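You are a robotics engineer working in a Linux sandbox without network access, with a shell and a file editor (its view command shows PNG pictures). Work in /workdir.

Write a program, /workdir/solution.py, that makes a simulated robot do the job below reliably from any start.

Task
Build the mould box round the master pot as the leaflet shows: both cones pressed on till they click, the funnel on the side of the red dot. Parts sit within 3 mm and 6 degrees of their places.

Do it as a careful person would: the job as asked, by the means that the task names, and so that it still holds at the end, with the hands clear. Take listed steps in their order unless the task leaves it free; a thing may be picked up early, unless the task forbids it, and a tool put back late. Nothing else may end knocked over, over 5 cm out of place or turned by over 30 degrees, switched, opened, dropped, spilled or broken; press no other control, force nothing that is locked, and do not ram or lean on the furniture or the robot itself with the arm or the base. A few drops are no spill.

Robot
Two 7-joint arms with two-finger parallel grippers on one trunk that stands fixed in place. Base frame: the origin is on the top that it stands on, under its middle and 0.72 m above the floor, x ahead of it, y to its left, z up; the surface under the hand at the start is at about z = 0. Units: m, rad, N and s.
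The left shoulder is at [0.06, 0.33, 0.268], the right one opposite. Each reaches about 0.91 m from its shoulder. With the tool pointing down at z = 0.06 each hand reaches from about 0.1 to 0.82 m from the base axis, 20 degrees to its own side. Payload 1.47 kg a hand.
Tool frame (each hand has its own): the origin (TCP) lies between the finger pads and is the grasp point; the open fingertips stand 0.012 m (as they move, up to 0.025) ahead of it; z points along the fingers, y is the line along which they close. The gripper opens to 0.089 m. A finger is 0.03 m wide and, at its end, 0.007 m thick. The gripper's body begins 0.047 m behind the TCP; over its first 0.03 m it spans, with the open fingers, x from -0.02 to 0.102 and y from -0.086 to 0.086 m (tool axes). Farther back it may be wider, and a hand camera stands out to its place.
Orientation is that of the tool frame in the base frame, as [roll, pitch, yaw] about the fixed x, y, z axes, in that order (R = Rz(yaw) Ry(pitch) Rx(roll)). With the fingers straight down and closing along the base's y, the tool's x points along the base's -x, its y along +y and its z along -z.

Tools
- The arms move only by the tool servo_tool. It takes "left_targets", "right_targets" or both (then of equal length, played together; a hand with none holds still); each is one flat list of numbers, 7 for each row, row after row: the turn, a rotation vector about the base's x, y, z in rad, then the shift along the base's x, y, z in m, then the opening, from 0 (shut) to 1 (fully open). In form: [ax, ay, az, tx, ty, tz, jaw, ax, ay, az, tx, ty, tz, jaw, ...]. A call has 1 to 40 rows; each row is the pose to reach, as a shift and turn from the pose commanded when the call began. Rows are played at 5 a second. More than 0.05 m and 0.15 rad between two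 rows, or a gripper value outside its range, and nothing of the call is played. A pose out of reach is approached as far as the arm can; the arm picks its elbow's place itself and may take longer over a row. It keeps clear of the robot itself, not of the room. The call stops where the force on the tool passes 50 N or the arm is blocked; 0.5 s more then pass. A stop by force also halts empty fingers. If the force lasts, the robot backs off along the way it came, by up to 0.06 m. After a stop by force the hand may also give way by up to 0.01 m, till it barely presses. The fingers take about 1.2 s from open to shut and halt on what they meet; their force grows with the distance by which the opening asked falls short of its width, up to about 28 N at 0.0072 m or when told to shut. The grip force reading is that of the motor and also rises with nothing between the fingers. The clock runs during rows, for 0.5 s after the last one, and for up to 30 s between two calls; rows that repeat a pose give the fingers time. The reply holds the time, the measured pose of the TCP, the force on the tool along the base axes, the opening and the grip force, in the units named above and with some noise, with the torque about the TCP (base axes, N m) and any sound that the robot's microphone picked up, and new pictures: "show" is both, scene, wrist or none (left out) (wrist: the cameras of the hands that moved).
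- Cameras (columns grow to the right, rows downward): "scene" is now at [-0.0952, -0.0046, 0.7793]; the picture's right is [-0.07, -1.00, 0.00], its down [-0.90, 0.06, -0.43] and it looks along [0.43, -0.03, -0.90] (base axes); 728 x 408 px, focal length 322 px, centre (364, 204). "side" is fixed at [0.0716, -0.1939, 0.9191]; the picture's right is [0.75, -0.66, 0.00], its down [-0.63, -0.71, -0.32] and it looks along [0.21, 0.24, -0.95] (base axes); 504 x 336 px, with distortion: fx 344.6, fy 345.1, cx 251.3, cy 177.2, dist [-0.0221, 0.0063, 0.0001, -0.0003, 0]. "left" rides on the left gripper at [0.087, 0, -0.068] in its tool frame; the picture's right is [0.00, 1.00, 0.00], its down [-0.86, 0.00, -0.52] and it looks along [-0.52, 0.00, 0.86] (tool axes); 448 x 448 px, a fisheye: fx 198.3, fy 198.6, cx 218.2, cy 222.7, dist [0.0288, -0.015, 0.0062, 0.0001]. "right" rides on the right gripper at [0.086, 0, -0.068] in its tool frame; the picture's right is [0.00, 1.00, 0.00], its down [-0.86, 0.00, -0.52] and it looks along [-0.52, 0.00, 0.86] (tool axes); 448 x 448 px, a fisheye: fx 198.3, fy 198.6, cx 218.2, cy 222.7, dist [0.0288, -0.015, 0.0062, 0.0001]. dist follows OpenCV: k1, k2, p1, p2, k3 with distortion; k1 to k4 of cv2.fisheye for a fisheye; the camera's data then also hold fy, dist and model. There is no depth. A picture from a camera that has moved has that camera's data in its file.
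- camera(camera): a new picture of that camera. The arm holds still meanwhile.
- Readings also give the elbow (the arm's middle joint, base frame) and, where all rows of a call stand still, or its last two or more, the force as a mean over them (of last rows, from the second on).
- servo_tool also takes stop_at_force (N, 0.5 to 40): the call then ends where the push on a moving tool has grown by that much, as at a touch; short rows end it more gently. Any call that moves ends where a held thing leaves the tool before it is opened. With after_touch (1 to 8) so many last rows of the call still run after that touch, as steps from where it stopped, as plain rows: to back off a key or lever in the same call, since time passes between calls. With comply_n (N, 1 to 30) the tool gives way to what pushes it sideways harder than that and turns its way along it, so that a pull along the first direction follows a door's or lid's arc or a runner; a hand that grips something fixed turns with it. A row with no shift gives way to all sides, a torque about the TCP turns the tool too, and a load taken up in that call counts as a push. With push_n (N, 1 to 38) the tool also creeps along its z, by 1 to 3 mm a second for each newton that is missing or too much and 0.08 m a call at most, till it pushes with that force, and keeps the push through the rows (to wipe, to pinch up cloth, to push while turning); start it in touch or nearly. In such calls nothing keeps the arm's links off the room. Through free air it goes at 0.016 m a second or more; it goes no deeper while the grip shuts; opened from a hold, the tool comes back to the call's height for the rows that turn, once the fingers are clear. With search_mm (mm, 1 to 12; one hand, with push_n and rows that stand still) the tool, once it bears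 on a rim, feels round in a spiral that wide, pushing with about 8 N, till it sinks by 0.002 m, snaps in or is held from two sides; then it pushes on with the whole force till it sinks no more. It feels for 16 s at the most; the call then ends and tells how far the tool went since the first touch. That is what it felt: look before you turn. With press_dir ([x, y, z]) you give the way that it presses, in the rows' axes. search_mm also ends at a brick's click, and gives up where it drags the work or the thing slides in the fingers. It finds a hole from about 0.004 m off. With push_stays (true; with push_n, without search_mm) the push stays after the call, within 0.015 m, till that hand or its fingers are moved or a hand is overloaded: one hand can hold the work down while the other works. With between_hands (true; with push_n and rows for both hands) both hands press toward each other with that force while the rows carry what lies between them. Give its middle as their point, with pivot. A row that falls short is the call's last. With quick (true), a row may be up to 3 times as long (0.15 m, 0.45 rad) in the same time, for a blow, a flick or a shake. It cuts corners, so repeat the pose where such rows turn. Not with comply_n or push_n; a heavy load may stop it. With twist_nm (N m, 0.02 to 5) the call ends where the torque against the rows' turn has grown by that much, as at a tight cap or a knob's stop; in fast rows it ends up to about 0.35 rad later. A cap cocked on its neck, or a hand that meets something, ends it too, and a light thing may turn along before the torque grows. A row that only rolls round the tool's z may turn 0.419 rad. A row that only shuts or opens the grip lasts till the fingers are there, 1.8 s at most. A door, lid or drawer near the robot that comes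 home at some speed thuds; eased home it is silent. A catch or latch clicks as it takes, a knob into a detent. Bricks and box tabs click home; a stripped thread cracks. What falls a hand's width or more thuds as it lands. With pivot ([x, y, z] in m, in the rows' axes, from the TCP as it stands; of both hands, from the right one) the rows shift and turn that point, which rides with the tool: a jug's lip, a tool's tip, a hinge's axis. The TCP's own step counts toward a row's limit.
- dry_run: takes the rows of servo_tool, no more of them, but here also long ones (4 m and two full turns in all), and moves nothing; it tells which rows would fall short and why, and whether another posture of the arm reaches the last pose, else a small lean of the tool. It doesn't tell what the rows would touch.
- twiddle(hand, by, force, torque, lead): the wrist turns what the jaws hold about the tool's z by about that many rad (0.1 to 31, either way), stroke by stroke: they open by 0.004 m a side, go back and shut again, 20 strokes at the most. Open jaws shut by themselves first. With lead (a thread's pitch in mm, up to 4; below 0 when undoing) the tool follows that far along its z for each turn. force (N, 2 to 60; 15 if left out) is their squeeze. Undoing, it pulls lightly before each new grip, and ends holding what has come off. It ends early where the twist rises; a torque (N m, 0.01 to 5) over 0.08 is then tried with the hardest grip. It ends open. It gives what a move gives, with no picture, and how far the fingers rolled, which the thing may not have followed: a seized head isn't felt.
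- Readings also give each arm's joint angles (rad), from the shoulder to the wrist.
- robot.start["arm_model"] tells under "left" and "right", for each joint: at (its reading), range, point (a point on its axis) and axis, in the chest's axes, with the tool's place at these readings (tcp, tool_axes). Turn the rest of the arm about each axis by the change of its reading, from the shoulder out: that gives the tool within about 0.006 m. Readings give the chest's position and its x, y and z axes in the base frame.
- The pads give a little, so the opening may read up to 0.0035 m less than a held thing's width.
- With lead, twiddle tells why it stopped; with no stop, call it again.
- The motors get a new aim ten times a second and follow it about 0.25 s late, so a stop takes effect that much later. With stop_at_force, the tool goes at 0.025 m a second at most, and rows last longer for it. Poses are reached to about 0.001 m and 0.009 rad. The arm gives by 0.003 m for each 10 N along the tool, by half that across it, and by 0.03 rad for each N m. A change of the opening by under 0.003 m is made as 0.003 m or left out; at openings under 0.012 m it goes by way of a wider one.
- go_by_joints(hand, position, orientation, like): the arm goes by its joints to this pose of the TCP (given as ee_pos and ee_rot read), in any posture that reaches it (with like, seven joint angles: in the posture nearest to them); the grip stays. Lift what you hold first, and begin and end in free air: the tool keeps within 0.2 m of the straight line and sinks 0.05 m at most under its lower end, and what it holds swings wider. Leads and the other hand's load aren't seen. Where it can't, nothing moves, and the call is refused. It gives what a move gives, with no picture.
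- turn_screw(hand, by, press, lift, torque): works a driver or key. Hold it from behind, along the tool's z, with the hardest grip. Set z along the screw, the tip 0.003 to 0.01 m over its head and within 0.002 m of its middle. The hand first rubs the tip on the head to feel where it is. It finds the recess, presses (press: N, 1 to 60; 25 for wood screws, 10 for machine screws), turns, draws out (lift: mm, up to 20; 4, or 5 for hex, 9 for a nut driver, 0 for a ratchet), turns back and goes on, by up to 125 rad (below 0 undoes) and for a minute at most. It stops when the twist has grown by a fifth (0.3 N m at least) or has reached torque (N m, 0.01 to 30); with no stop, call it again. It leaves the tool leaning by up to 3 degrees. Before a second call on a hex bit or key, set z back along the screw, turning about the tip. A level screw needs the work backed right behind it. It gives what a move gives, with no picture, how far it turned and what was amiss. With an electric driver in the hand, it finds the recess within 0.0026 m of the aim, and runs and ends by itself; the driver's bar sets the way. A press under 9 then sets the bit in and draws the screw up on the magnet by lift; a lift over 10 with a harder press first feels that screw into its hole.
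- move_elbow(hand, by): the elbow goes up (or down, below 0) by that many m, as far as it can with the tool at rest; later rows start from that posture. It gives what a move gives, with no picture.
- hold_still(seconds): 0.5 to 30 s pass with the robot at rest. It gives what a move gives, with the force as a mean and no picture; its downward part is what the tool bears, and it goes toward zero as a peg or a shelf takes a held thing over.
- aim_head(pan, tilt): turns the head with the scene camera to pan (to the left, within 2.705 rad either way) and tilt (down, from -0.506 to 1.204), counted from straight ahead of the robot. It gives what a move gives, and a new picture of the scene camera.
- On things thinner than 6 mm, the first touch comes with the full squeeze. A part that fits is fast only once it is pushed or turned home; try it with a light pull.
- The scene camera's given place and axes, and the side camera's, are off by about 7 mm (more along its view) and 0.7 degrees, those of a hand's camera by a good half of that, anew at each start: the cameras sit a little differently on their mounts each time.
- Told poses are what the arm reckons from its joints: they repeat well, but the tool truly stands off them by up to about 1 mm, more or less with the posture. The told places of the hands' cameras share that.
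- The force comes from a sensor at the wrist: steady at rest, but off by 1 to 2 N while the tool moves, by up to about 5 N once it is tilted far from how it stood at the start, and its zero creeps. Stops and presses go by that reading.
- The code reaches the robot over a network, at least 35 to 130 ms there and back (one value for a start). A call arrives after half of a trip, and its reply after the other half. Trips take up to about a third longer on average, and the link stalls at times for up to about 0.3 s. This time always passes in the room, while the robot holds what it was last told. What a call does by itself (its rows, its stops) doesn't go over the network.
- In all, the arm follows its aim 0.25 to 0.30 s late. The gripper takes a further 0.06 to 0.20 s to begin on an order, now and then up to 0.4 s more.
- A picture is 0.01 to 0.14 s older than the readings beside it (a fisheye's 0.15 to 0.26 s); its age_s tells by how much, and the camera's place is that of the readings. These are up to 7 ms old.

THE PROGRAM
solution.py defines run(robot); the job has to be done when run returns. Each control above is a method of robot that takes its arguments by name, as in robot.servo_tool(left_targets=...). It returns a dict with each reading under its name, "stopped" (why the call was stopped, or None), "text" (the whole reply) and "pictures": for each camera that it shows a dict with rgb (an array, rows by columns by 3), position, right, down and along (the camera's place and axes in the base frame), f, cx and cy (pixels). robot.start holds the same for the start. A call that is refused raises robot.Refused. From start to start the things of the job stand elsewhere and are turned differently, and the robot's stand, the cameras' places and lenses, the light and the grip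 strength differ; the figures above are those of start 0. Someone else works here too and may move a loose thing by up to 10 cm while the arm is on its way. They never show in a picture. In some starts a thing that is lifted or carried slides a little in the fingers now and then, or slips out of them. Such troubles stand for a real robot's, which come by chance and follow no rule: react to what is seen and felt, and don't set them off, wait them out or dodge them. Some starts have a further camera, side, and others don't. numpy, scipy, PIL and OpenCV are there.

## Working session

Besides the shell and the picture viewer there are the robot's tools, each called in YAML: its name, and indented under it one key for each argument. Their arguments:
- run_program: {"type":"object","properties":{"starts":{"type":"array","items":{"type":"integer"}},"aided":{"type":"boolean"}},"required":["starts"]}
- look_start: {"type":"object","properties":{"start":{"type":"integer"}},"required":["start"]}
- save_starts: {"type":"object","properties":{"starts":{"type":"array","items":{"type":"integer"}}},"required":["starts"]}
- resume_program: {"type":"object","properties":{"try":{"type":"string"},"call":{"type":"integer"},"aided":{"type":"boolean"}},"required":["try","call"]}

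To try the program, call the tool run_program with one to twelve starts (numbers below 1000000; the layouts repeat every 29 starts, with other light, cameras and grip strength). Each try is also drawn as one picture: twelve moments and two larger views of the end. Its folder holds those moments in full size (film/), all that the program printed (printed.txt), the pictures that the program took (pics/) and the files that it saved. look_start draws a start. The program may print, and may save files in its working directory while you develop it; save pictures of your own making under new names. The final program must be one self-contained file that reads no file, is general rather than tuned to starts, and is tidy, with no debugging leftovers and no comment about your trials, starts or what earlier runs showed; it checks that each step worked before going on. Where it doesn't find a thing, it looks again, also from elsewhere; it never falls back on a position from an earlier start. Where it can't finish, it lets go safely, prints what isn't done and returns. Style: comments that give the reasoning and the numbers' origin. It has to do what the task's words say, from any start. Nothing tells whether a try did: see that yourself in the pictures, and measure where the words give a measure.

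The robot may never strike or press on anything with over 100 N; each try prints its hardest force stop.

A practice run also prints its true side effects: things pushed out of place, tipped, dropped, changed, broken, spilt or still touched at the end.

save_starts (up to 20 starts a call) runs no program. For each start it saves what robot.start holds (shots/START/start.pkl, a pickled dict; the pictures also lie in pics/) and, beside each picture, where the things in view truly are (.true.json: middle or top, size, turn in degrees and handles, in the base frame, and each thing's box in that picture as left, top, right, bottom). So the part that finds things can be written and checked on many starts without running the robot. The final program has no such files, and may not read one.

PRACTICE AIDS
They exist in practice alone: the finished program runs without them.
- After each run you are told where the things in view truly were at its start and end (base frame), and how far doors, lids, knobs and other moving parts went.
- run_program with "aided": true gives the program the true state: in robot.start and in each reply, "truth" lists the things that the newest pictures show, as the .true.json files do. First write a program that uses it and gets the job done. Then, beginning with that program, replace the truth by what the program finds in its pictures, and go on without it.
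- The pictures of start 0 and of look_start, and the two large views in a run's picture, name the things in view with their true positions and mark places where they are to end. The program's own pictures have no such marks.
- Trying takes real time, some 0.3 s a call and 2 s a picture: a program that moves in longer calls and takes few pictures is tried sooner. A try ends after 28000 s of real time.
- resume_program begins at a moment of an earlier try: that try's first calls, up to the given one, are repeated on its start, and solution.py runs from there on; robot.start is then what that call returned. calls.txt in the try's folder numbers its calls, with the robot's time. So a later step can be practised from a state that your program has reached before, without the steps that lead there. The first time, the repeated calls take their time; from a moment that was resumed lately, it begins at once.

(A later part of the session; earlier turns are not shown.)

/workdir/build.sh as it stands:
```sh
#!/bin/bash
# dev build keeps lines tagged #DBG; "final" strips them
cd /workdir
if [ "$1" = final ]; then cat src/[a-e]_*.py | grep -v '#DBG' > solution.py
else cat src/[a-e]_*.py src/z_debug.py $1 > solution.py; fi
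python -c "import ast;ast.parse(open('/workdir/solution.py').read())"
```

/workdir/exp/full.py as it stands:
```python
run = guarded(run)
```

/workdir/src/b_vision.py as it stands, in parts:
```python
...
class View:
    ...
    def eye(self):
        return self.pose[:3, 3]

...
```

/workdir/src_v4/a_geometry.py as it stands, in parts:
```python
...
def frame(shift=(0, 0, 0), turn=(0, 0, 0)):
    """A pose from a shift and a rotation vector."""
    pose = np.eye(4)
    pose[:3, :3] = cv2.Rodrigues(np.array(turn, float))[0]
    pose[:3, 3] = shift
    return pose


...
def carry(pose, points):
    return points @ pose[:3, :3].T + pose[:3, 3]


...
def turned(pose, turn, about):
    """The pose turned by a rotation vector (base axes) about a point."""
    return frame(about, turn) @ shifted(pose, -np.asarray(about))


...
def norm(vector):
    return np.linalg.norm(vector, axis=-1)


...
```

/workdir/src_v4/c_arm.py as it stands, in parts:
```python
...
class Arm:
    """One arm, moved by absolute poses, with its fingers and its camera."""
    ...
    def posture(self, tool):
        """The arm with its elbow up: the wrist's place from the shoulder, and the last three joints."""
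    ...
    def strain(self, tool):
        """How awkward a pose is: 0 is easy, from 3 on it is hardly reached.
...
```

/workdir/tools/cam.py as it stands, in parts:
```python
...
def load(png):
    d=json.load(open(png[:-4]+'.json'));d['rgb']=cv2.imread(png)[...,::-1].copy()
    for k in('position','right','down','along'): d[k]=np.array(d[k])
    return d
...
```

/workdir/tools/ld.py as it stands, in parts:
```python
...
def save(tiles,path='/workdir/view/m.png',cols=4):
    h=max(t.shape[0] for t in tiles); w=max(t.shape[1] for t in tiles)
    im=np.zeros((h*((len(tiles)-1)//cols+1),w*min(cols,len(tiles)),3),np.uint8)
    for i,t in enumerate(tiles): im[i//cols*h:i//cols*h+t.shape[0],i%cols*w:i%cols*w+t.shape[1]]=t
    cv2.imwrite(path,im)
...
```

run_program:
  starts: [87,88,89,90,91,92,93,94,95,96,97,98]
  aided: true

```text
start 87: the program ran to its end; ended at 594 s after 440 calls; force stops 0; side effects: none; picture: runs/036_start87/film.png
truly, at the start (base frame, m): master pot middle [0.454, -0.089, 0.024], turned 87.0 degrees; long wall middle [0.257, 0.215, 0.046], turned -90.0 degrees; short wall middle [0.367, 0.215, 0.046], turned -90.0 degrees; long wall middle [0.312, 0.215, 0.046], turned -90.0 degrees; short wall middle [0.422, 0.215, 0.046], turned -90.0 degrees; pouring bridge middle [0.138, -0.078, 0.012], turned 133.0 degrees; weight pin middle [0.281, -0.202, 0.01], turned 63.0 degrees; small funnel middle [0.253, -0.311, 0.021], turned -108.0 degrees; register cone middle [0.308, -0.133, 0.007], turned 166.0 degrees; register cone middle [0.39, -0.147, 0.007], turned 33.0 degrees; mould box leaflet middle [0.635, -0.001, 0.128], turned -91.0 degrees
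truly, at the end (base frame, m): master pot middle [0.337, 0.0, 0.04], turned 112.0 degrees; long wall middle [0.293, 0.0, 0.046], turned -90.0 degrees; short wall middle [0.337, -0.053, 0.046], turned -180.0 degrees; long wall middle [0.381, 0.0, 0.046], turned -90.0 degrees; short wall middle [0.337, 0.053, 0.046], turned -180.0 degrees; pouring bridge middle [0.337, -0.001, 0.084], turned -90.0 degrees; weight pin middle [0.338, -0.001, 0.094], turned -135.0 degrees; small funnel middle [0.337, -0.037, 0.104], turned -64.0 degrees; register cone middle [0.364, -0.036, 0.026], turned -66.0 degrees; register cone middle [0.31, 0.036, 0.026], turned -50.0 degrees
The mould box is built.
finished, real 614s

start 88: the program ran to its end; ended at 638 s after 463 calls; force stops 0; side effects: none; picture: runs/036_start88/film.png
truly, at the start (base frame, m): master pot middle [0.324, 0.026, 0.024], turned 37.0 degrees; long wall middle [0.257, 0.415, 0.046], turned -90.0 degrees; short wall middle [0.367, 0.415, 0.046], turned -90.0 degrees; long wall middle [0.312, 0.415, 0.046], turned -90.0 degrees; short wall middle [0.422, 0.415, 0.046], turned -90.0 degrees; pouring bridge middle [0.177, -0.106, 0.012], turned -22.0 degrees; weight pin middle [0.163, 0.212, 0.01], turned -3.0 degrees; small funnel middle [0.081, 0.088, 0.021], turned 92.0 degrees; register cone middle [0.214, 0.202, 0.007], turned -71.0 degrees; register cone middle [0.211, 0.115, 0.007], turned 92.0 degrees; mould box leaflet middle [0.58, 0.218, 0.128], turned -95.0 degrees; votive mould middle [0.417, -0.34, 0.025], turned 90.0 degrees; sliding pin middle [0.327, -0.315, 0.016], turned -83.0 degrees; sliding pin middle [0.267, -0.315, 0.016], turned -91.0 degrees
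truly, at the end (base frame, m): master pot middle [0.337, 0.2, 0.04], turned 44.0 degrees; long wall middle [0.293, 0.2, 0.046], turned 90.0 degrees; short wall middle [0.337, 0.147, 0.046], turned 0.0 degrees; long wall middle [0.381, 0.201, 0.046], turned -90.0 degrees; short wall middle [0.337, 0.253, 0.046], turned -180.0 degrees; pouring bridge middle [0.338, 0.201, 0.084], turned -90.0 degrees; weight pin middle [0.338, 0.201, 0.094], turned -6.0 degrees; small funnel middle [0.338, 0.166, 0.104], turned 110.0 degrees; register cone middle [0.364, 0.164, 0.026], turned -61.0 degrees; register cone middle [0.31, 0.236, 0.026], turned -45.0 degrees
The mould box is built.
finished, real 714s

start 89: the program ran to its end; ended at 583 s after 448 calls; force stops 0; side effects: none; picture: runs/036_start89/film.png
truly, at the start (base frame, m): master pot middle [0.425, -0.204, 0.024], turned -12.0 degrees; long wall middle [0.207, 0.265, 0.046], turned -90.0 degrees; short wall middle [0.317, 0.265, 0.046], turned -90.0 degrees; long wall middle [0.262, 0.265, 0.046], turned -90.0 degrees; short wall middle [0.372, 0.265, 0.046], turned -90.0 degrees; pouring bridge middle [0.142, -0.195, 0.012], turned -127.0 degrees; weight pin middle [0.396, -0.111, 0.01], turned 91.0 degrees; small funnel middle [0.183, 0.017, 0.021], turned -52.0 degrees; register cone middle [0.217, -0.074, 0.007], turned -37.0 degrees; register cone middle [0.147, 0.123, 0.007], turned -149.0 degrees; mould box leaflet middle [0.574, 0.092, 0.128], turned -87.0 degrees; votive mould middle [0.367, -0.49, 0.025], turned 90.0 degrees
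truly, at the end (base frame, m): master pot middle [0.286, 0.051, 0.04], turned 21.0 degrees; long wall middle [0.243, 0.05, 0.046], turned -90.0 degrees; short wall middle [0.287, -0.003, 0.046], turned 180.0 degrees; long wall middle [0.331, 0.05, 0.046], turned -90.0 degrees; short wall middle [0.287, 0.103, 0.046], turned 0.0 degrees; pouring bridge middle [0.287, 0.05, 0.084], turned -90.0 degrees; weight pin middle [0.287, 0.05, 0.094], turned -50.0 degrees; small funnel middle [0.287, 0.013, 0.104], turned -1.0 degrees; register cone middle [0.314, 0.014, 0.026], turned -50.0 degrees; register cone middle [0.26, 0.086, 0.026], turned -41.0 degrees; spiral plate middle [0.246, -0.848, 0.013], turned -100.0 degrees
The mould box is built.
finished, real 675s

start 90: the program ran to its end; ended at 756 s after 519 calls; force stops 0; side effects: none; picture: runs/036_start90/film.png
truly, at the start (base frame, m): master pot middle [0.153, 0.091, 0.024], turned -132.0 degrees; long wall middle [0.257, 0.315, 0.046], turned -90.0 degrees; short wall middle [0.367, 0.315, 0.046], turned -90.0 degrees; long wall middle [0.312, 0.315, 0.046], turned -90.0 degrees; short wall middle [0.422, 0.315, 0.046], turned -90.0 degrees; pouring bridge middle [0.443, -0.106, 0.012], turned 123.0 degrees; weight pin middle [0.186, -0.061, 0.01], turned -152.0 degrees; small funnel middle [0.112, -0.014, 0.021], turned 117.0 degrees; register cone middle [0.093, 0.171, 0.007], turned -88.0 degrees; register cone middle [0.362, -0.037, 0.007], turned -152.0 degrees; mould box leaflet middle [0.612, 0.038, 0.128], turned -92.0 degrees
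truly, at the end (base frame, m): master pot middle [0.336, 0.1, 0.04], turned -153.0 degrees; long wall middle [0.293, 0.1, 0.046], turned -90.0 degrees; short wall middle [0.337, 0.047, 0.046], turned 0.0 degrees; long wall middle [0.381, 0.1, 0.046], turned -90.0 degrees; short wall middle [0.337, 0.153, 0.046], turned -180.0 degrees; pouring bridge middle [0.337, 0.099, 0.084], turned -89.0 degrees; weight pin middle [0.337, 0.099, 0.094], turned -157.0 degrees; small funnel middle [0.338, 0.062, 0.104], turned 40.0 degrees; register cone middle [0.31, 0.136, 0.026], turned -43.0 degrees; register cone middle [0.364, 0.064, 0.026], turned 151.0 degrees
The mould box is built.
finished, real 730s

start 91: the program ran to its end; ended at 686 s after 504 calls; force stops 0; side effects: none; picture: runs/036_start91/film.png
truly, at the start (base frame, m): master pot middle [0.45, -0.01, 0.024], turned 166.0 degrees; long wall middle [0.257, 0.265, 0.046], turned -90.0 degrees; short wall middle [0.367, 0.265, 0.046], turned -90.0 degrees; long wall middle [0.312, 0.265, 0.046], turned -90.0 degrees; short wall middle [0.422, 0.265, 0.046], turned -90.0 degrees; pouring bridge middle [0.357, -0.143, 0.012], turned 16.0 degrees; weight pin middle [0.115, -0.237, 0.01], turned -119.0 degrees; small funnel middle [0.087, -0.061, 0.021], turned 163.0 degrees; register cone middle [0.453, -0.134, 0.007], turned -30.0 degrees; register cone middle [0.493, -0.194, 0.007], turned 11.0 degrees; mould box leaflet middle [0.604, 0.153, 0.128], turned -91.0 degrees
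truly, at the end (base frame, m): master pot middle [0.337, 0.051, 0.04], turned 169.0 degrees; long wall middle [0.293, 0.05, 0.046], turned -90.0 degrees; short wall middle [0.337, -0.003, 0.046], turned -180.0 degrees; long wall middle [0.381, 0.05, 0.046], turned -90.0 degrees; short wall middle [0.337, 0.103, 0.046], turned 0.0 degrees; pouring bridge middle [0.337, 0.05, 0.084], turned -90.0 degrees; weight pin middle [0.337, 0.05, 0.094], turned -149.0 degrees; small funnel middle [0.338, 0.014, 0.104], turned 117.0 degrees; register cone middle [0.364, 0.014, 0.026], turned 145.0 degrees; register cone middle [0.31, 0.086, 0.026], turned 136.0 degrees
The mould box is built.
finished, real 765s

start 92: the program ran to its end; ended at 639 s after 504 calls; force stops 0; side effects: none; picture: runs/036_start92/film.png
truly, at the start (base frame, m): master pot middle [0.285, -0.229, 0.024], turned 58.0 degrees; long wall middle [0.257, 0.165, 0.046], turned -90.0 degrees; short wall middle [0.367, 0.165, 0.046], turned -90.0 degrees; long wall middle [0.312, 0.165, 0.046], turned -90.0 degrees; short wall middle [0.422, 0.165, 0.046], turned -90.0 degrees; pouring bridge middle [0.433, -0.207, 0.012], turned -92.0 degrees; weight pin middle [0.396, -0.344, 0.01], turned -2.0 degrees; small funnel middle [0.141, -0.266, 0.021], turned 56.0 degrees; register cone middle [0.323, 0.063, 0.007], turned -20.0 degrees; register cone middle [0.572, -0.225, 0.007], turned 42.0 degrees; mould box leaflet middle [0.622, 0.045, 0.128], turned -88.0 degrees; votive mould middle [0.417, -0.59, 0.025], turned 90.0 degrees; votive stand leaflet middle [0.621, -0.75, 0.128], turned -90.0 degrees
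truly, at the end (base frame, m): master pot middle [0.336, -0.05, 0.04], turned 82.0 degrees; long wall middle [0.293, -0.05, 0.046], turned -90.0 degrees; short wall middle [0.337, -0.103, 0.046], turned 180.0 degrees; long wall middle [0.381, -0.05, 0.046], turned -90.0 degrees; short wall middle [0.337, 0.003, 0.046], turned 180.0 degrees; pouring bridge middle [0.337, -0.049, 0.084], turned -91.0 degrees; weight pin middle [0.338, -0.049, 0.094], turned -8.0 degrees; small funnel middle [0.337, -0.086, 0.104], turned 99.0 degrees; register cone middle [0.364, -0.086, 0.026], turned 144.0 degrees; register cone middle [0.31, -0.014, 0.026], turned -65.0 degrees
The mould box is built.
finished, real 702s

start 93: the program ran to its end; ended at 671 s after 483 calls; force stops 0; side effects: none; picture: runs/036_start93/film.png
truly, at the start (base frame, m): master pot middle [0.182, -0.094, 0.024], turned -113.0 degrees; long wall middle [0.257, 0.315, 0.046], turned -90.0 degrees; short wall middle [0.367, 0.315, 0.046], turned -90.0 degrees; long wall middle [0.312, 0.315, 0.046], turned -90.0 degrees; short wall middle [0.422, 0.315, 0.046], turned -90.0 degrees; pouring bridge middle [0.36, -0.247, 0.012], turned -178.0 degrees; weight pin middle [0.218, 0.124, 0.01], turned 120.0 degrees; small funnel middle [0.485, 0.146, 0.021], turned -63.0 degrees; register cone middle [0.427, 0.096, 0.007], turned -25.0 degrees; register cone middle [0.456, 0.003, 0.007], turned 93.0 degrees; mould box leaflet middle [0.63, 0.181, 0.128], turned -88.0 degrees
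truly, at the end (base frame, m): master pot middle [0.337, 0.1, 0.04], turned -114.0 degrees; long wall middle [0.293, 0.1, 0.046], turned -90.0 degrees; short wall middle [0.337, 0.047, 0.046], turned 0.0 degrees; long wall middle [0.381, 0.1, 0.046], turned -90.0 degrees; short wall middle [0.337, 0.153, 0.046], turned 180.0 degrees; pouring bridge middle [0.336, 0.1, 0.084], turned -90.0 degrees; weight pin middle [0.336, 0.1, 0.094], turned 128.0 degrees; small funnel middle [0.336, 0.064, 0.104], turned -54.0 degrees; register cone middle [0.31, 0.136, 0.026], turned -20.0 degrees; register cone middle [0.364, 0.064, 0.026], turned -54.0 degrees
The mould box is built.
finished, real 673s

start 94: the program ran to its end; ended at 614 s after 474 calls; force stops 0; side effects: none; picture: runs/036_start94/film.png
truly, at the start (base frame, m): master pot middle [0.16, 0.106, 0.024], turned 171.0 degrees; long wall middle [0.207, 0.315, 0.046], turned -90.0 degrees; short wall middle [0.317, 0.315, 0.046], turned -90.0 degrees; long wall middle [0.262, 0.315, 0.046], turned -90.0 degrees; short wall middle [0.372, 0.315, 0.046], turned -90.0 degrees; pouring bridge middle [0.355, -0.123, 0.012], turned 147.0 degrees; weight pin middle [0.439, 0.21, 0.01], turned 18.0 degrees; small funnel middle [0.35, -0.019, 0.014], turned 161.0 degrees; register cone middle [0.405, 0.105, 0.007], turned -85.0 degrees; register cone middle [0.411, 0.053, 0.007], turned -161.0 degrees; mould box leaflet middle [0.581, 0.092, 0.128], turned -89.0 degrees
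truly, at the end (base frame, m): master pot middle [0.287, 0.1, 0.04], turned 156.0 degrees; long wall middle [0.243, 0.1, 0.046], turned -90.0 degrees; short wall middle [0.287, 0.047, 0.046], turned -180.0 degrees; long wall middle [0.331, 0.1, 0.046], turned -90.0 degrees; short wall middle [0.287, 0.153, 0.046], turned 0.0 degrees; pouring bridge middle [0.287, 0.101, 0.084], turned -90.0 degrees; weight pin middle [0.288, 0.101, 0.094], turned -20.0 degrees; small funnel middle [0.287, 0.065, 0.104], turned 119.0 degrees; register cone middle [0.314, 0.064, 0.026], turned -45.0 degrees; register cone middle [0.26, 0.136, 0.026], turned -52.0 degrees; spiral plate middle [0.246, -0.798, 0.013], turned -100.0 degrees
The mould box is built.
finished, real 675s

start 95: the program ran to its end; ended at 636 s after 450 calls; force stops 0; side effects: none; picture: runs/036_start95/film.png
truly, at the start (base frame, m): master pot middle [0.144, 0.098, 0.024], turned -141.0 degrees; long wall middle [0.207, 0.315, 0.046], turned -90.0 degrees; short wall middle [0.317, 0.315, 0.046], turned -90.0 degrees; long wall middle [0.262, 0.315, 0.046], turned -90.0 degrees; short wall middle [0.372, 0.315, 0.046], turned -90.0 degrees; pouring bridge middle [0.376, -0.064, 0.012], turned 149.0 degrees; weight pin middle [0.424, -0.208, 0.01], turned 1.0 degrees; small funnel middle [0.319, -0.24, 0.021], turned -158.0 degrees; register cone middle [0.214, -0.11, 0.007], turned 69.0 degrees; register cone middle [0.15, 0.161, 0.007], turned -176.0 degrees; mould box leaflet middle [0.581, 0.072, 0.128], turned -91.0 degrees
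truly, at the end (base frame, m): master pot middle [0.286, 0.1, 0.04], turned -160.0 degrees; long wall middle [0.243, 0.1, 0.046], turned -90.0 degrees; short wall middle [0.287, 0.047, 0.046], turned -180.0 degrees; long wall middle [0.331, 0.1, 0.046], turned -90.0 degrees; short wall middle [0.287, 0.153, 0.046], turned 0.0 degrees; pouring bridge middle [0.288, 0.1, 0.084], turned -90.0 degrees; weight pin middle [0.288, 0.1, 0.094], turned -143.0 degrees; small funnel middle [0.288, 0.065, 0.104], turned -148.0 degrees; register cone middle [0.26, 0.136, 0.026], turned -37.0 degrees; register cone middle [0.314, 0.064, 0.026], turned -48.0 degrees; spiral plate middle [0.246, -0.798, 0.013], turned -100.0 degrees
The mould box is built.
finished, real 671s

start 96: the program ran to its end; ended at 591 s after 454 calls; force stops 0; side effects: none; picture: runs/036_start96/film.png
truly, at the start (base frame, m): master pot middle [0.19, -0.091, 0.024], turned -113.0 degrees; long wall middle [0.257, 0.215, 0.046], turned -90.0 degrees; short wall middle [0.367, 0.215, 0.046], turned -90.0 degrees; long wall middle [0.312, 0.215, 0.046], turned -90.0 degrees; short wall middle [0.422, 0.215, 0.046], turned -90.0 degrees; pouring bridge middle [0.386, -0.18, 0.012], turned -161.0 degrees; weight pin middle [0.166, 0.043, 0.01], turned -150.0 degrees; small funnel middle [0.479, 0.022, 0.021], turned -168.0 degrees; register cone middle [0.443, -0.293, 0.007], turned 169.0 degrees; register cone middle [0.398, -0.108, 0.007], turned -35.0 degrees; mould box leaflet middle [0.631, 0.018, 0.128], turned -89.0 degrees
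truly, at the end (base frame, m): master pot middle [0.336, 0.0, 0.04], turned -129.0 degrees; long wall middle [0.293, 0.0, 0.046], turned -90.0 degrees; short wall middle [0.337, -0.053, 0.046], turned -180.0 degrees; long wall middle [0.381, 0.0, 0.046], turned -90.0 degrees; short wall middle [0.337, 0.053, 0.046], turned 180.0 degrees; pouring bridge middle [0.338, 0.0, 0.084], turned -90.0 degrees; weight pin middle [0.338, 0.0, 0.094], turned -137.0 degrees; small funnel middle [0.338, -0.036, 0.104], turned -165.0 degrees; register cone middle [0.31, 0.036, 0.026], turned -48.0 degrees; register cone middle [0.364, -0.036, 0.026], turned -82.0 degrees
The mould box is built.
finished, real 634s

start 97: the program ran to its end; ended at 624 s after 457 calls; force stops 0; side effects: none; picture: runs/036_start97/film.png
truly, at the start (base frame, m): master pot middle [0.066, 0.172, 0.024], turned -126.0 degrees; long wall middle [0.207, 0.365, 0.046], turned -90.0 degrees; short wall middle [0.317, 0.365, 0.046], turned -90.0 degrees; long wall middle [0.262, 0.365, 0.046], turned -90.0 degrees; short wall middle [0.372, 0.365, 0.046], turned -90.0 degrees; pouring bridge middle [0.373, -0.088, 0.012], turned -27.0 degrees; weight pin middle [0.137, 0.084, 0.01], turned -100.0 degrees; small funnel middle [0.194, -0.137, 0.021], turned -44.0 degrees; register cone middle [0.381, -0.011, 0.007], turned 41.0 degrees; register cone middle [0.169, 0.13, 0.007], turned -83.0 degrees; mould box leaflet middle [0.561, 0.111, 0.128], turned -92.0 degrees
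truly, at the end (base frame, m): master pot middle [0.287, 0.149, 0.04], turned -150.0 degrees; long wall middle [0.243, 0.15, 0.046], turned 90.0 degrees; short wall middle [0.287, 0.097, 0.046], turned -180.0 degrees; long wall middle [0.331, 0.15, 0.046], turned -90.0 degrees; short wall middle [0.287, 0.203, 0.046], turned 0.0 degrees; pouring bridge middle [0.288, 0.15, 0.084], turned -90.0 degrees; weight pin middle [0.288, 0.15, 0.094], turned -159.0 degrees; small funnel middle [0.288, 0.114, 0.104], turned -102.0 degrees; register cone middle [0.26, 0.186, 0.026], turned 134.0 degrees; register cone middle [0.314, 0.114, 0.026], turned 145.0 degrees; spiral plate middle [0.246, -0.748, 0.013], turned -100.0 degrees
The mould box is built.
finished, real 705s

start 98: the program ran to its end; ended at 709 s after 526 calls; force stops 0; side effects: none; picture: runs/036_start98/film.png
truly, at the start (base frame, m): master pot middle [0.14, -0.23, 0.024], turned -54.0 degrees; long wall middle [0.257, 0.315, 0.046], turned -90.0 degrees; short wall middle [0.367, 0.315, 0.046], turned -90.0 degrees; long wall middle [0.312, 0.315, 0.046], turned -90.0 degrees; short wall middle [0.422, 0.315, 0.046], turned -90.0 degrees; pouring bridge middle [0.311, -0.243, 0.012], turned -155.0 degrees; weight pin middle [0.45, -0.026, 0.01], turned -105.0 degrees; small funnel middle [0.229, -0.041, 0.021], turned -88.0 degrees; register cone middle [0.466, 0.203, 0.007], turned -43.0 degrees; register cone middle [0.455, 0.041, 0.007], turned -171.0 degrees; mould box leaflet middle [0.607, 0.059, 0.128], turned -89.0 degrees
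truly, at the end (base frame, m): master pot middle [0.337, 0.101, 0.04], turned -28.0 degrees; long wall middle [0.293, 0.1, 0.046], turned -90.0 degrees; short wall middle [0.337, 0.047, 0.046], turned 0.0 degrees; long wall middle [0.381, 0.1, 0.046], turned -90.0 degrees; short wall middle [0.337, 0.153, 0.046], turned 180.0 degrees; pouring bridge middle [0.338, 0.101, 0.084], turned -90.0 degrees; weight pin middle [0.337, 0.101, 0.094], turned -141.0 degrees; small funnel middle [0.338, 0.065, 0.104], turned -88.0 degrees; register cone middle [0.31, 0.136, 0.026], turned -67.0 degrees; register cone middle [0.364, 0.064, 0.026], turned -72.0 degrees
The mould box is built.
finished, real 743s
```

```bash
cd /workdir; for d in runs/036_start*; do echo "## $d"; grep -E "TROUBLE|CAUGHT|SLID|reply:|no plan" $d/log.txt | grep -v "snap" | cut -c1-170 | head -12; done
```

```text
## runs/036_start87
[408 543s] CAUGHT FUNNEL [ 0.5  0.4 12.1]
## runs/036_start88
[234 339s]    fit SLID: x [-1.2 -0.3  0.2 -0.1  2.  10.7  5. ] swell 0.2 merit 0.50 n 108
[242 347s] CAUGHT LONG_WALL [0.5 0.6 4.9]
[444 607s] TROUBLE review: the second short wall
## runs/036_start89
[352 445s] no plan: refused 0
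## runs/036_start90
[347 489s]    reply: stopped in row 3 (left hand): the held thing left the tool; the commanded pose is now the measured one {}
[347 489s] TROUBLE it slipped
[379 536s]    reply: stopped in row 3 (left hand): the held thing left the tool; the commanded pose is now the measured one {}
[379 536s] TROUBLE it slipped
## runs/036_start91
[188 240s]    fit SLID: x [ 0.4  0.2  0.  -2.1 -2.   2.   3.6] swell -0.3 merit 0.65 n 120
[262 320s] CAUGHT SHORT_WALL [-0.3  0.3  6. ]
[265 323s]    fit SLID: x [ 1.2 -0.   0.   3.1  1.2  2.9  3.8] swell -0.3 merit 0.82 n 108
[300 374s]    fit SLID: x [ 0.1  0.1  0.  -0.4 -0.2  0.1  6.1] swell -0.2 merit 0.81 n 92
[350 432s] no plan: refused 0
[397 516s]    reply: stopped in row 3 (right hand): the held thing left the tool; the commanded pose is now the measured one {}
[397 516s] TROUBLE it slipped
## runs/036_start92
[34 59s] no plan: refused 0
[114 162s] no plan: refused 0
[280 351s] CAUGHT LONG_WALL [0.  0.1 9.3]
[322 396s] CAUGHT SHORT_WALL [-0.4  0.2 10.3]
[461 574s]    reply: None {'the left forearm leant on something, up to 12 N': ''}
[462 574s]    reply: None {'the left forearm leant on something, up to 13 N': ''}
[463 575s]    reply: None {'the left forearm leant on something, up to 13 N': ''}
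[464 576s]    reply: None {'the left forearm leant on something, up to 13 N': ''}
[465 577s]    reply: None {'the left forearm leant on something, up to 21 N': ''}
[466 578s]    reply: None {'the left forearm leant on something, up to 21 N': ''}
[467 580s]    reply: None {'the left forearm leant on something, up to 4 N': ''}
## runs/036_start93
[34 61s] no plan: refused 0
[376 502s] no plan: refused 0
## runs/036_start94
[200 266s] CAUGHT LONG_WALL [ 0.6 -0.2  9.6]
[372 463s]    reply: stopped in row 1 (left hand): the held thing left the tool; the commanded pose is now the measured one {}
[372 463s] TROUBLE it slipped
## runs/036_start95
## runs/036_start96
[34 60s] no plan: refused 0
[255 344s]    fit SLID: x [-0.1  0.2  0.   8.6  0.2 -4.6  3.6] swell -0.2 merit 0.74 n 109
[321 418s]    fit SLID: x [-0.7  0.5  0.   1.6 -0.4  0.6  4.2] swell -0.1 merit 0.77 n 101
[355 460s]    fit SLID: x [ -0.2   0.5   0.    1.7 -13.9  -1.2   7.4] swell 0.0 merit 0.76 n 128
## runs/036_start97
## runs/036_start98
[100 154s] no plan: refused 0
[113 173s]    reply: stopped in row 3 (right hand): the held thing left the tool; the commanded pose is now the measured one {}
[113 173s] TROUBLE it slipped
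[398 530s] no plan: refused 0
[451 609s] CAUGHT PIN [-0.3  0.2 31.6]
[458 616s] CAUGHT PIN [ 0.9 -1.4 31.5]
```

View /workdir/runs/036_start90/film.png

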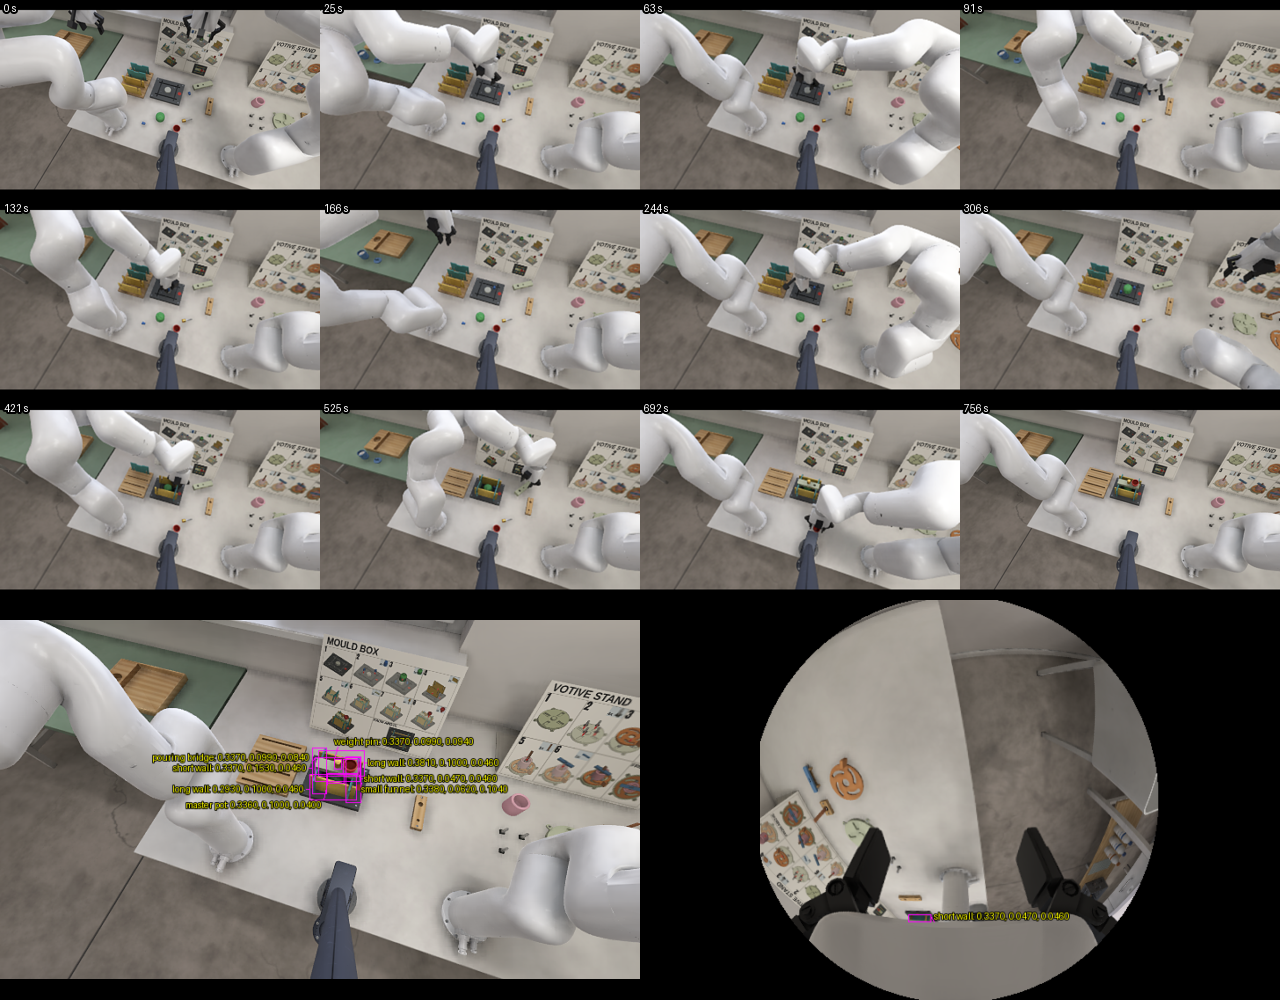

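```bash
cd /workdir && awk -F'[][ ]' '$2>=445 && $2<=475' runs/036_start92/log.txt | cut -c1-220; sed -n 455,470p runs/036_start92/calls.txt | cut -c1-260; grep -l "leant" runs/*/log.txt
```

```text
[448 562s]    fit sure: x [  0.    0.   -0.   -0.   -0.  -11.6] swell -0.1 merit 0.95 n 60
[448 562s] map FUNNEL[ 142 -266] l0 y2 g2 e[1 0 0] ; all: FH
[448 562s]    164 picks
[449 562s]    dry: left hand would fall short: row 16, 17, 18, 19, 20, 21, 22 (row 16: the arm would meet the other arm; short by 0.007 m and 0.017 rad; no clear posture
[450 562s]    dry: left hand would fall short: row 19, 20, 21, 22, 23, 24, 25 (row 19: the arm would meet the other arm; short by 0.007 m and 0.035 rad; no clear posture
[451 562s]    dry: left hand would fall short: row 18, 19, 20, 21, 22, 23, 24, 25, 26, 27, 28, 29, 30 (row 18: the arm would meet the other arm; short by 0.004 m and 0.0
[452 562s]    dry: left hand would fall short: row 17, 18, 19, 20, 21, 22 (row 17: the arm would meet the other arm; short by 0.051 m and 0.0 rad; no clear posture reach
[453 562s]    dry: left hand would fall short: row 19, 20, 21, 22, 23, 24 (row 19: the arm would meet the other arm; short by 0.051 m and 0.0 rad; no clear posture reach
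[454 562s]    dry: left hand would fall short: row 19, 20, 21, 22, 23, 24, 25, 26, 27, 28, 29 (row 19: the arm would meet the other arm; short by 0.009 m and 0.0 rad; no
[456 562s] plan left cost 5.7 pick [ 152 -260   44] h-148 t55 open 56 place [340 -74 128] h-105 t55 refused 2
[459 570s]    fit found: x [-0.5  0.5 -0.  -0.  -0.  -0. ] swell -0.0 merit 0.98 n 48
[461 574s]    reply: None {'the left forearm leant on something, up to 12 N': ''}
[462 574s]    reply: None {'the left forearm leant on something, up to 13 N': ''}
[463 575s]    reply: None {'the left forearm leant on something, up to 13 N': ''}
[464 576s]    reply: None {'the left forearm leant on something, up to 13 N': ''}
[465 577s]    reply: None {'the left forearm leant on something, up to 21 N': ''}
[466 578s]    reply: None {'the left forearm leant on something, up to 21 N': ''}
[467 580s]    reply: None {'the left forearm leant on something, up to 4 N': ''}
[467 580s] gripped 39.9 of 40; off [-0.8 -3.3  7.5] F [-0.1 -0.3  1.2]
[468 581s]    route vias 0 rows 13 top 0.189
[472 586s]    fit held: x [ 0.8 -0.   0.  -0.2 -1.2 -1.7  0. ] swell -0.1 merit 0.85 n 48
[472 586s]    fit plate: x [-0.8 -0.1  0.5  0.9  0.8 -5.4] swell -0.3 merit 0.53 n 83
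[475 588s]    fit held: x [ 0.9  0.   0.  -0.2 -0.1 -1.6  0. ] swell -0.0 merit 0.88 n 48
[475 588s]    fit plate: x [-0.6 -0.6  0.3 -0.8 -0.8 -2.1] swell -0.3 merit 0.59 n 101
455 565.0 s dry_run
456 565.2 s dry_run
457 569.0 s servo_tool
458 569.8 s servo_tool
459 569.8 s camera
460 570.7 s servo_tool
461 573.6 s servo_tool
462 574.4 s servo_tool
463 575.2 s servo_tool
464 576.0 s servo_tool
465 577.4 s servo_tool
466 578.4 s servo_tool
467 580.1 s servo_tool
468 581.3 s servo_tool
469 581.5 s dry_run
470 584.7 s servo_tool
runs/018_start2/log.txt
runs/029_start5/log.txt
runs/035_start63/log.txt
runs/036_start92/log.txt
```

```bash
cd /workdir && awk -F'[][ ]' '$2>=436' runs/036_start88/log.txt | cut -c1-200
```

```text
[438 595s] park right [ 0.22  -0.62  -0.157  2.292 -0.093  1.466  0.101]
[444 607s]    fit final: x [-0.2 -0.2  0.2  4.8 -3.8 -2.7] swell -0.2 merit 0.59 n 183
[444 607s]    fit final: x [-0.6 -0.3 -0.3  5.9 -1.  -2.8] swell -0.3 merit 0.68 n 177
[444 607s]    fit final: x [ 0.2  0.2  0.3 17.4 -7.9  1.7] swell -0.3 merit 0.66 n 153
[444 607s]    fit final: x [  0.2  -1.8   1.2 -23.4  -6.3   4.8] swell -0.3 merit 0.65 n 168
[444 607s] TROUBLE review: the second short wall
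[444 607s]    fit final: x [ 0.3  0.1  0.5  5.3  1.7 -0. ] swell 0.1 merit 0.81 n 194
[444 607s]    fit final: x [ 0.5  0.1  0.6 -1.6 -0.9  0. ] swell -0.7 merit 0.73 n 122
[444 607s]    fit final: x [ 0.1  0.5 -0.2 -0.1 -0.6  0. ] swell -0.1 merit 0.74 n 177
[444 607s] ===== the second short wall
[448 611s] map HOLDER[310 -71] l0 y180 g1 | SHORT_WALL[337 252] l2 y-0 g0 ; all: HS
[460 628s]    tumbled: [0.29 0.27 0.19 0.17 0.16 0.2  0.13 0.2 ] [337.  253.1   4.2] yaw179.9 lean0.1
[460 628s]    fit tumbled: x [ 0.1  0.2  0.2 -0.7  1.9  4.6] swell -0.3 merit 0.69 n 110
[460 628s] map  ; all: H
[460 628s] CHECKPOINT built7 real 709s
[462 635s] park left [ 0.024 -0.607 -0.019  2.292 -0.007  1.461  0.003]
[463 638s] SPENT {'servo_tool': 531, 'n_servo_tool': 318, 'go_by_joints': 48, 'n_go_by_joints': 16, 'camera': 66, 'n_camera': 66, 'dry_run': 32, 'n_dry_run': 63} cpu 34 real 714
```

```bash
cd /workdir && for r in 018_start2 029_start5 035_start63; do echo "## $r"; n=$(grep -n leant runs/$r/log.txt | head -1 | cut -d: -f1); sed -n "$((n-6)),$((n+6))p" runs/$r/log.txt | cut -c1-200; grep -c leant runs/$r/log.txt; done; ls runs/036_start92/film; python3 - <<'EOF'
import pickle,glob
s=pickle.load(open(sorted(glob.glob('/workdir/shots/*/start.pkl'))[0],'rb'))
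import json
m=s['arm_model']['left']
print(m if not isinstance(m,dict) else json.dumps(m,default=lambda a:a.tolist())[:2500])
EOF
```

```text
## 018_start2
[41 74s]    fit sure: x [-0.   0.  -0.   0.   0.  -1.6] swell -0.1 merit 0.85 n 37
[41 74s] map FUNNEL[183  17] l0 y14 g1 e[0 0 0] | CONE[147 123] l95 y107 g0 | CONE[216 -75] l95 y-37 g2 e[-1 -1  0] ; all: BCCFHPP
[41 74s]    18 picks
[43 74s] plan right cost 6.5 pick [226 -82  27] h-37 t-5 open 31 place [298  39  56] h135 t66 refused 0
[46 80s]    fit found: x [-0.2  0.6 -0.  -0.  -0.  -0. ] swell -0.3 merit 0.86 n 36
[53 89s] gripped 15.7 of 15; off [-0.5 -0.1  0.2] F [0.4 0.3 0.4]
[58 102s]    reply: stopped in row 11 (right hand): the force on the tool changed by as much as was asked; the commanded pose now lies on the row's line, as far along as the tool got {'the right forea
[58 102s] put down True [ 0.  -0.1  0. ]
[63 106s]    fit sure: x [ -0.   -0.   -0.    0.    0.  -52.2] swell -0.2 merit 0.78 n 35
[63 106s] map BRIDGE[ 141 -196] l0 y-127 g1 e[-1 -1  0] | FUNNEL[182  16] l0 y-2 g1 e[-1 -1  0] | CONE[147 123] l95 y-162 g0 | CONE[292  44] l0 y-10 g2 e[-1 -1 -1] ; all: BCCFHPP
[63 106s]    192 picks
[66 117s] unwind right [-0.641  0.209 -0.703  1.517 -3.005 -1.47   3.   ]
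[69 121s] plan right cost 1.9 pick [292  44  57] h140 t-0 open 31 place [314  14  47] h135 t-0 refused 0
1
## 029_start5
[410 554s] park right [ 0.991 -0.838 -0.635  2.26  -0.454  1.609  0.511]
[416 567s]    fit sure: x [ 0.   0.1 -0.  -0.   0.   2. ] swell -0.1 merit 0.80 n 60
[416 567s] map HOLDER[ 312 -321] l0 y-180 g1 | FUNNEL[ 141 -266] l0 y6 g2 e[0 0 0] ; all: FH
[416 567s]    162 picks
[418 567s] plan left cost 5.6 pick [ 151 -259   44] h-144 t55 open 56 place [340 -74 128] h-105 t55 refused 0
[421 575s]    fit found: x [ 0.9  0.3  0.  -0.   0.   0. ] swell 0.1 merit 0.97 n 48
[423 579s]    reply: None {'the left forearm leant on something, up to 11 N': ''}
[424 580s]    reply: None {'the left forearm leant on something, up to 12 N': ''}
[425 581s]    reply: None {'the left forearm leant on something, up to 12 N': ''}
[426 582s]    reply: None {'the left forearm leant on something, up to 11 N': ''}
[427 583s]    reply: None {'the left forearm leant on something, up to 19 N': ''}
[428 584s]    reply: None {'the left forearm leant on something, up to 19 N': ''}
[429 586s]    reply: None {'the left forearm leant on something, up to 5 N': ''}
7
## 035_start63
[429 540s] park right [-0.222 -0.621  0.155  2.292  0.096  1.468 -0.106]
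[435 552s]    fit sure: x [ 0.   0.   0.  -0.   0.   0.4] swell -0.0 merit 0.92 n 60
[435 552s] map FUNNEL[ 140 -266] l0 y6 g2 e[-1  0  0] ; all: FH
[435 552s]    162 picks
[437 552s] plan left cost 5.7 pick [ 150 -259   44] h-144 t55 open 56 place [340 -75 128] h-105 t55 refused 0
[440 559s]    fit found: x [ 0.8  0.   0.  -0.   0.   0. ] swell 0.0 merit 0.99 n 48
[442 563s]    reply: None {'the left forearm leant on something, up to 12 N': ''}
[443 563s]    reply: None {'the left forearm leant on something, up to 12 N': ''}
[444 564s]    reply: None {'the left forearm leant on something, up to 12 N': ''}
[445 565s]    reply: None {'the left forearm leant on something, up to 12 N': ''}
[446 566s]    reply: None {'the left forearm leant on something, up to 21 N': ''}
[447 567s]    reply: None {'the left forearm leant on something, up to 21 N': ''}
[448 569s] gripped 39.1 of 40; off [-0.7 -2.9  5.6] F [ 0.1 -0.2  0.8]
6
00_0s.png
01_25s.png
02_59s.png
03_83s.png
04_107s.png
05_155s.png
06_198s.png
07_277s.png
08_342s.png
09_429s.png
10_590s.png
11_639s.png
{"at": [1.05226, -0.36896, -0.38362, 2.16019, -0.14102, 1.32854, -2.41536], "range": [[-3.05433, 3.05433], [-2.02458, 2.05949], [-3.05433, 3.05433], [-0.05236, 3.15905], [-3.05433, 3.05433], [-1.65806, 3.10669], [-3.05433, 3.05433]], "point": [[0.06, 0.33, 0.0], [0.06, 0.33, 0.0], [0.0076, 0.4218, 0.2733], [0.0472, 0.3921, 0.2909], [0.3168, 0.1672, 0.283], [0.3168, 0.1672, 0.283], [0.3737, 0.1169, 0.1859]], "axis": [[0.0, 0.0, -1.0], [0.8686, 0.4956, 0.0], [0.1787, -0.3132, -0.9327], [0.6324, 0.7628, -0.135], [-0.7259, 0.6444, 0.2406], [0.6641, 0.7476, 0.0015], [-0.0005, -0.0016, 1.0]], "slides": [false, false, false, false, false, false, false], "tcp": [0.3737, 0.1171, 0.0361], "tool_axes": [[-1.0, 0.0002, -0.0005], [0.0002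, 1.0, 0.0016], [0.0005, 0.0016, -1.0]]}
```

```bash
cd /workdir && ls exp; cat > exp/peek.py <<'EOF'


def run(robot):
    from PIL import Image
    print({k: v for k, v in robot.start.items() if k.startswith("left_") and "force" not in k})
    for name in ("scene", "side"):
        try:
            Image.fromarray(robot.camera(camera=name)["pictures"][name]["rgb"]).save(f"peek_{name}.png")
        except Exception as e:
            print(name, e)
    for pan in (-0.5,):
        r = robot.aim_head(pan=pan, tilt=1.2)
        Image.fromarray(r["pictures"]["scene"]["rgb"]).save("peek_scene2.png")
    print(r["text"])
EOF
./build.sh exp/peek.py
```

```text
e1.py
e2.py
e3.py
e4.py
e5.py
e6.py
e7.py
e8.py
e9.py
full.py
plan.py
press.py
r1.py
r2.py
regrip.py
room.py
```

resume_program:
  try: "036_start92"
  call: 466
  aided: true

```text
start 92: the program ran to its end; ended at 580 s after 3 calls; force stops 0; side effects: mb weight is still touched; picture: runs/037_start92/film.png
truly, at the start (base frame, m): master pot middle [0.285, -0.229, 0.024], turned 58.0 degrees; long wall middle [0.257, 0.165, 0.046], turned -90.0 degrees; short wall middle [0.367, 0.165, 0.046], turned -90.0 degrees; long wall middle [0.312, 0.165, 0.046], turned -90.0 degrees; short wall middle [0.422, 0.165, 0.046], turned -90.0 degrees; pouring bridge middle [0.433, -0.207, 0.012], turned -92.0 degrees; weight pin middle [0.396, -0.344, 0.01], turned -2.0 degrees; small funnel middle [0.141, -0.266, 0.021], turned 56.0 degrees; register cone middle [0.323, 0.063, 0.007], turned -20.0 degrees; register cone middle [0.572, -0.225, 0.007], turned 42.0 degrees; mould box leaflet middle [0.622, 0.045, 0.128], turned -88.0 degrees; votive mould middle [0.417, -0.59, 0.025], turned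 90.0 degrees; votive stand leaflet middle [0.621, -0.75, 0.128], turned -90.0 degrees
truly, at the end (base frame, m): master pot middle [0.336, -0.05, 0.04], turned 82.0 degrees; long wall middle [0.293, -0.05, 0.046], turned -90.0 degrees; short wall middle [0.337, -0.103, 0.046], turned 180.0 degrees; long wall middle [0.381, -0.05, 0.046], turned -90.0 degrees; short wall middle [0.337, 0.003, 0.046], turned 180.0 degrees; pouring bridge middle [0.337, -0.049, 0.084], turned -90.0 degrees; weight pin middle [0.337, -0.049, 0.094], turned -8.0 degrees; small funnel middle [0.141, -0.266, 0.021], turned 56.0 degrees; register cone middle [0.364, -0.086, 0.026], turned 144.0 degrees; register cone middle [0.31, -0.014, 0.026], turned -65.0 degrees; sliding pin middle [0.267, -0.565, 0.016], turned -91.0 degrees; sliding pin middle [0.327, -0.565, 0.016], turned -83.0 degrees; sliding pin middle [0.267, -0.62, 0.016], turned -95.0 degrees; sliding pin middle [0.327, -0.62, 0.016], turned -87.0 degrees; votive mould middle [0.417, -0.59, 0.025], turned 90.0 degrees
{'left_ee_pos': [0.1507, -0.2625, 0.0522], 'left_ee_rot': [-3.121, -0.963, -2.607], 'left_ft_torque': [0.08, -0.1, 0.0], 'left_opening': 0.0561, 'left_joint angles': [0.199, 1.267, 1.147, 1.873, -0.197, 0.545, -1.527], 'left_elbow': [0.3309, 0.227, 0.335]}
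time_s: 580.1
left_ee_pos: [0.1507, -0.2625, 0.0522]
left_ee_rot: [-3.121, -0.963, -2.607]
left_force: [-0.2, -0.2, 0.8]
left_ft_torque: [0.08, -0.1, 0.01]
left_opening: 0.0561
left_grip_force: 0.0
left_joint angles: [0.197, 1.267, 1.147, 1.873, -0.197, 0.545, -1.527]
left_elbow: [0.3309, 0.227, 0.335]
right_ee_pos: [-0.0301, -0.8398, 0.3397]
right_ee_rot: [-3.14, -0.002, -1.747]
right_force: [0.6, 0.2, -0.2]
right_ft_torque: [-0.03, 0.1, -0.02]
right_opening: 0.0357
right_grip_force: 0.0
right_joint angles: [-1.754, 0.136, 0.009, 1.557, 0.0, 1.447, 0.002]
right_elbow: [0.044, -0.4199, 0.5509]
the left forearm leant on something, up to 5 N
chest position: [0.0001, -0.0, 0.2681]
chest axes: [[1.0, 0.0, 0.0001], [0.0, 1.0, 0.0], [-0.0001, 0.0, 1.0]]
head pan, tilt: [-0.499, 1.201]
```

```bash
cd /workdir && ls runs/037_start92; python3 - <<'EOF'
import cv2,glob,numpy as np
ims=[cv2.imread(f) for f in sorted(glob.glob('/workdir/runs/037_start92/peek_*.png'))]
print([i.shape for i in ims])
ims=[cv2.resize(i,(728,int(i.shape[0]*728/i.shape[1]))) for i in ims]
cv2.imwrite('/workdir/view/m.png',np.vstack(ims))
EOF
```

```text
calls.txt
film
film.png
peek_scene.png
peek_scene2.png
peek_side.png
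pics
printed.txt
solution.py
[(408, 728, 3), (408, 728, 3), (336, 504, 3)]
```

View /workdir/runs/037_start92/film.png

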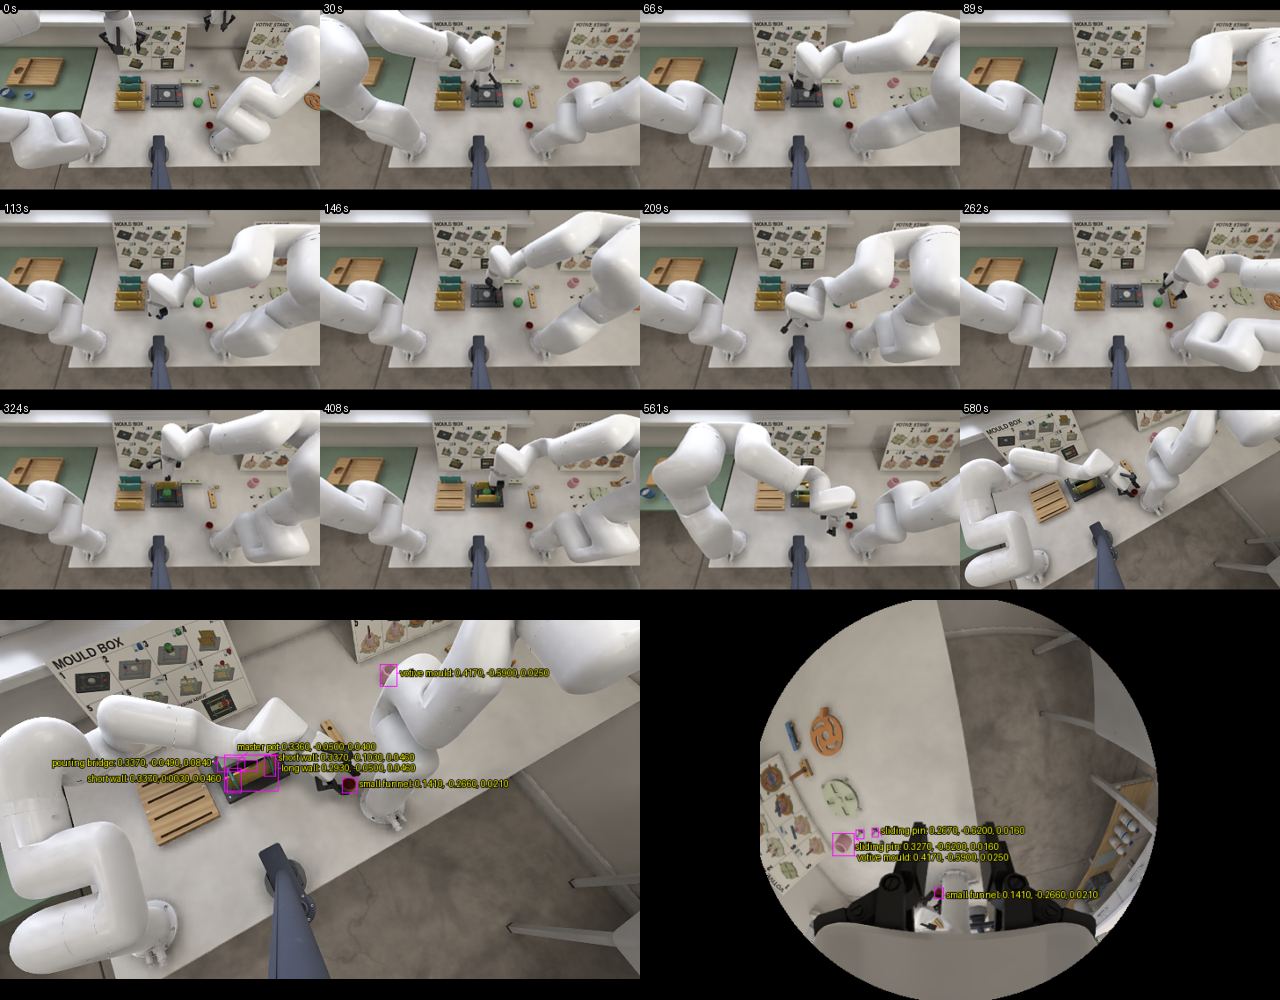

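```bash
cd /workdir && ./build.sh exp/full.py && cat > /tmp/b.py <<'EOF'
from tools.ld import *
import pickle
s=pickle.load(open(sorted(glob.glob('/workdir/shots/*/start.pkl'))[0],'rb'))
def fk(name,q):
    m=s['arm_model'][name]
    T=np.eye(4); pts=[];axes=[]
    for at,p,a,v in zip(m['at'],m['point'],m['axis'],q):
        pts.append(carry(T,np.array(p))+[0,0,0.268]); axes.append(T[:3,:3]@np.array(a))
        T=T@turned(np.eye(4),np.array(a)*(v-at),np.array(p))
    return np.array(pts),np.array(axes),carry(T,np.array(m['tcp']))+[0,0,0.268]
q=[0.199, 1.267, 1.147, 1.873, -0.197, 0.545, -1.527]
P,A,t=fk('left',q)
print(P.round(3));print(A.round(2));print(t)
pin=np.array([0.337,-0.049,0.124])
d=pin-P[4]; along=d@A[4]; print('along',along,'across',norm(d-along*A[4]),'hinge',d@A[5], 'third', d@np.cross(A[4],A[5]))
class L: readings={}
arm=Arm(L,'left')
tool=frame([0.1507, -0.2625, 0.0522],Rotation.from_euler('xyz',[-3.121, -0.963, -2.607]).as_rotvec())
w,*r=arm.posture(tool); print(w+arm.shoulder,r,arm.strain(tool))
EOF
python3 /tmp/b.py
```

```text
[[ 0.06   0.33   0.268]
 [ 0.06   0.33   0.268]
 [ 0.334  0.275  0.356]
 [ 0.331  0.226  0.335]
 [ 0.284 -0.09   0.189]
 [ 0.284 -0.09   0.189]
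 [ 0.255 -0.197  0.137]]
[[ 0.    0.   -1.  ]
 [ 0.2   0.98  0.  ]
 [-0.94  0.19 -0.3 ]
 [ 0.35  0.35 -0.87]
 [ 0.34  0.82  0.46]
 [ 0.51  0.25 -0.82]
 [ 0.7   0.44  0.57]]
[ 0.15017493 -0.26269481  0.05201206]
along 0.02077410079216076 across 0.09104328391748742 hinge 0.09103791784390448 third 0.0007876409304114521
[ 0.26798904 -0.12491553  0.2368586 ] [np.float64(-1.2525654228659122), np.float64(1.0292906434819915), np.float64(-2.3596177475314244)] 1.2153686398200159
```

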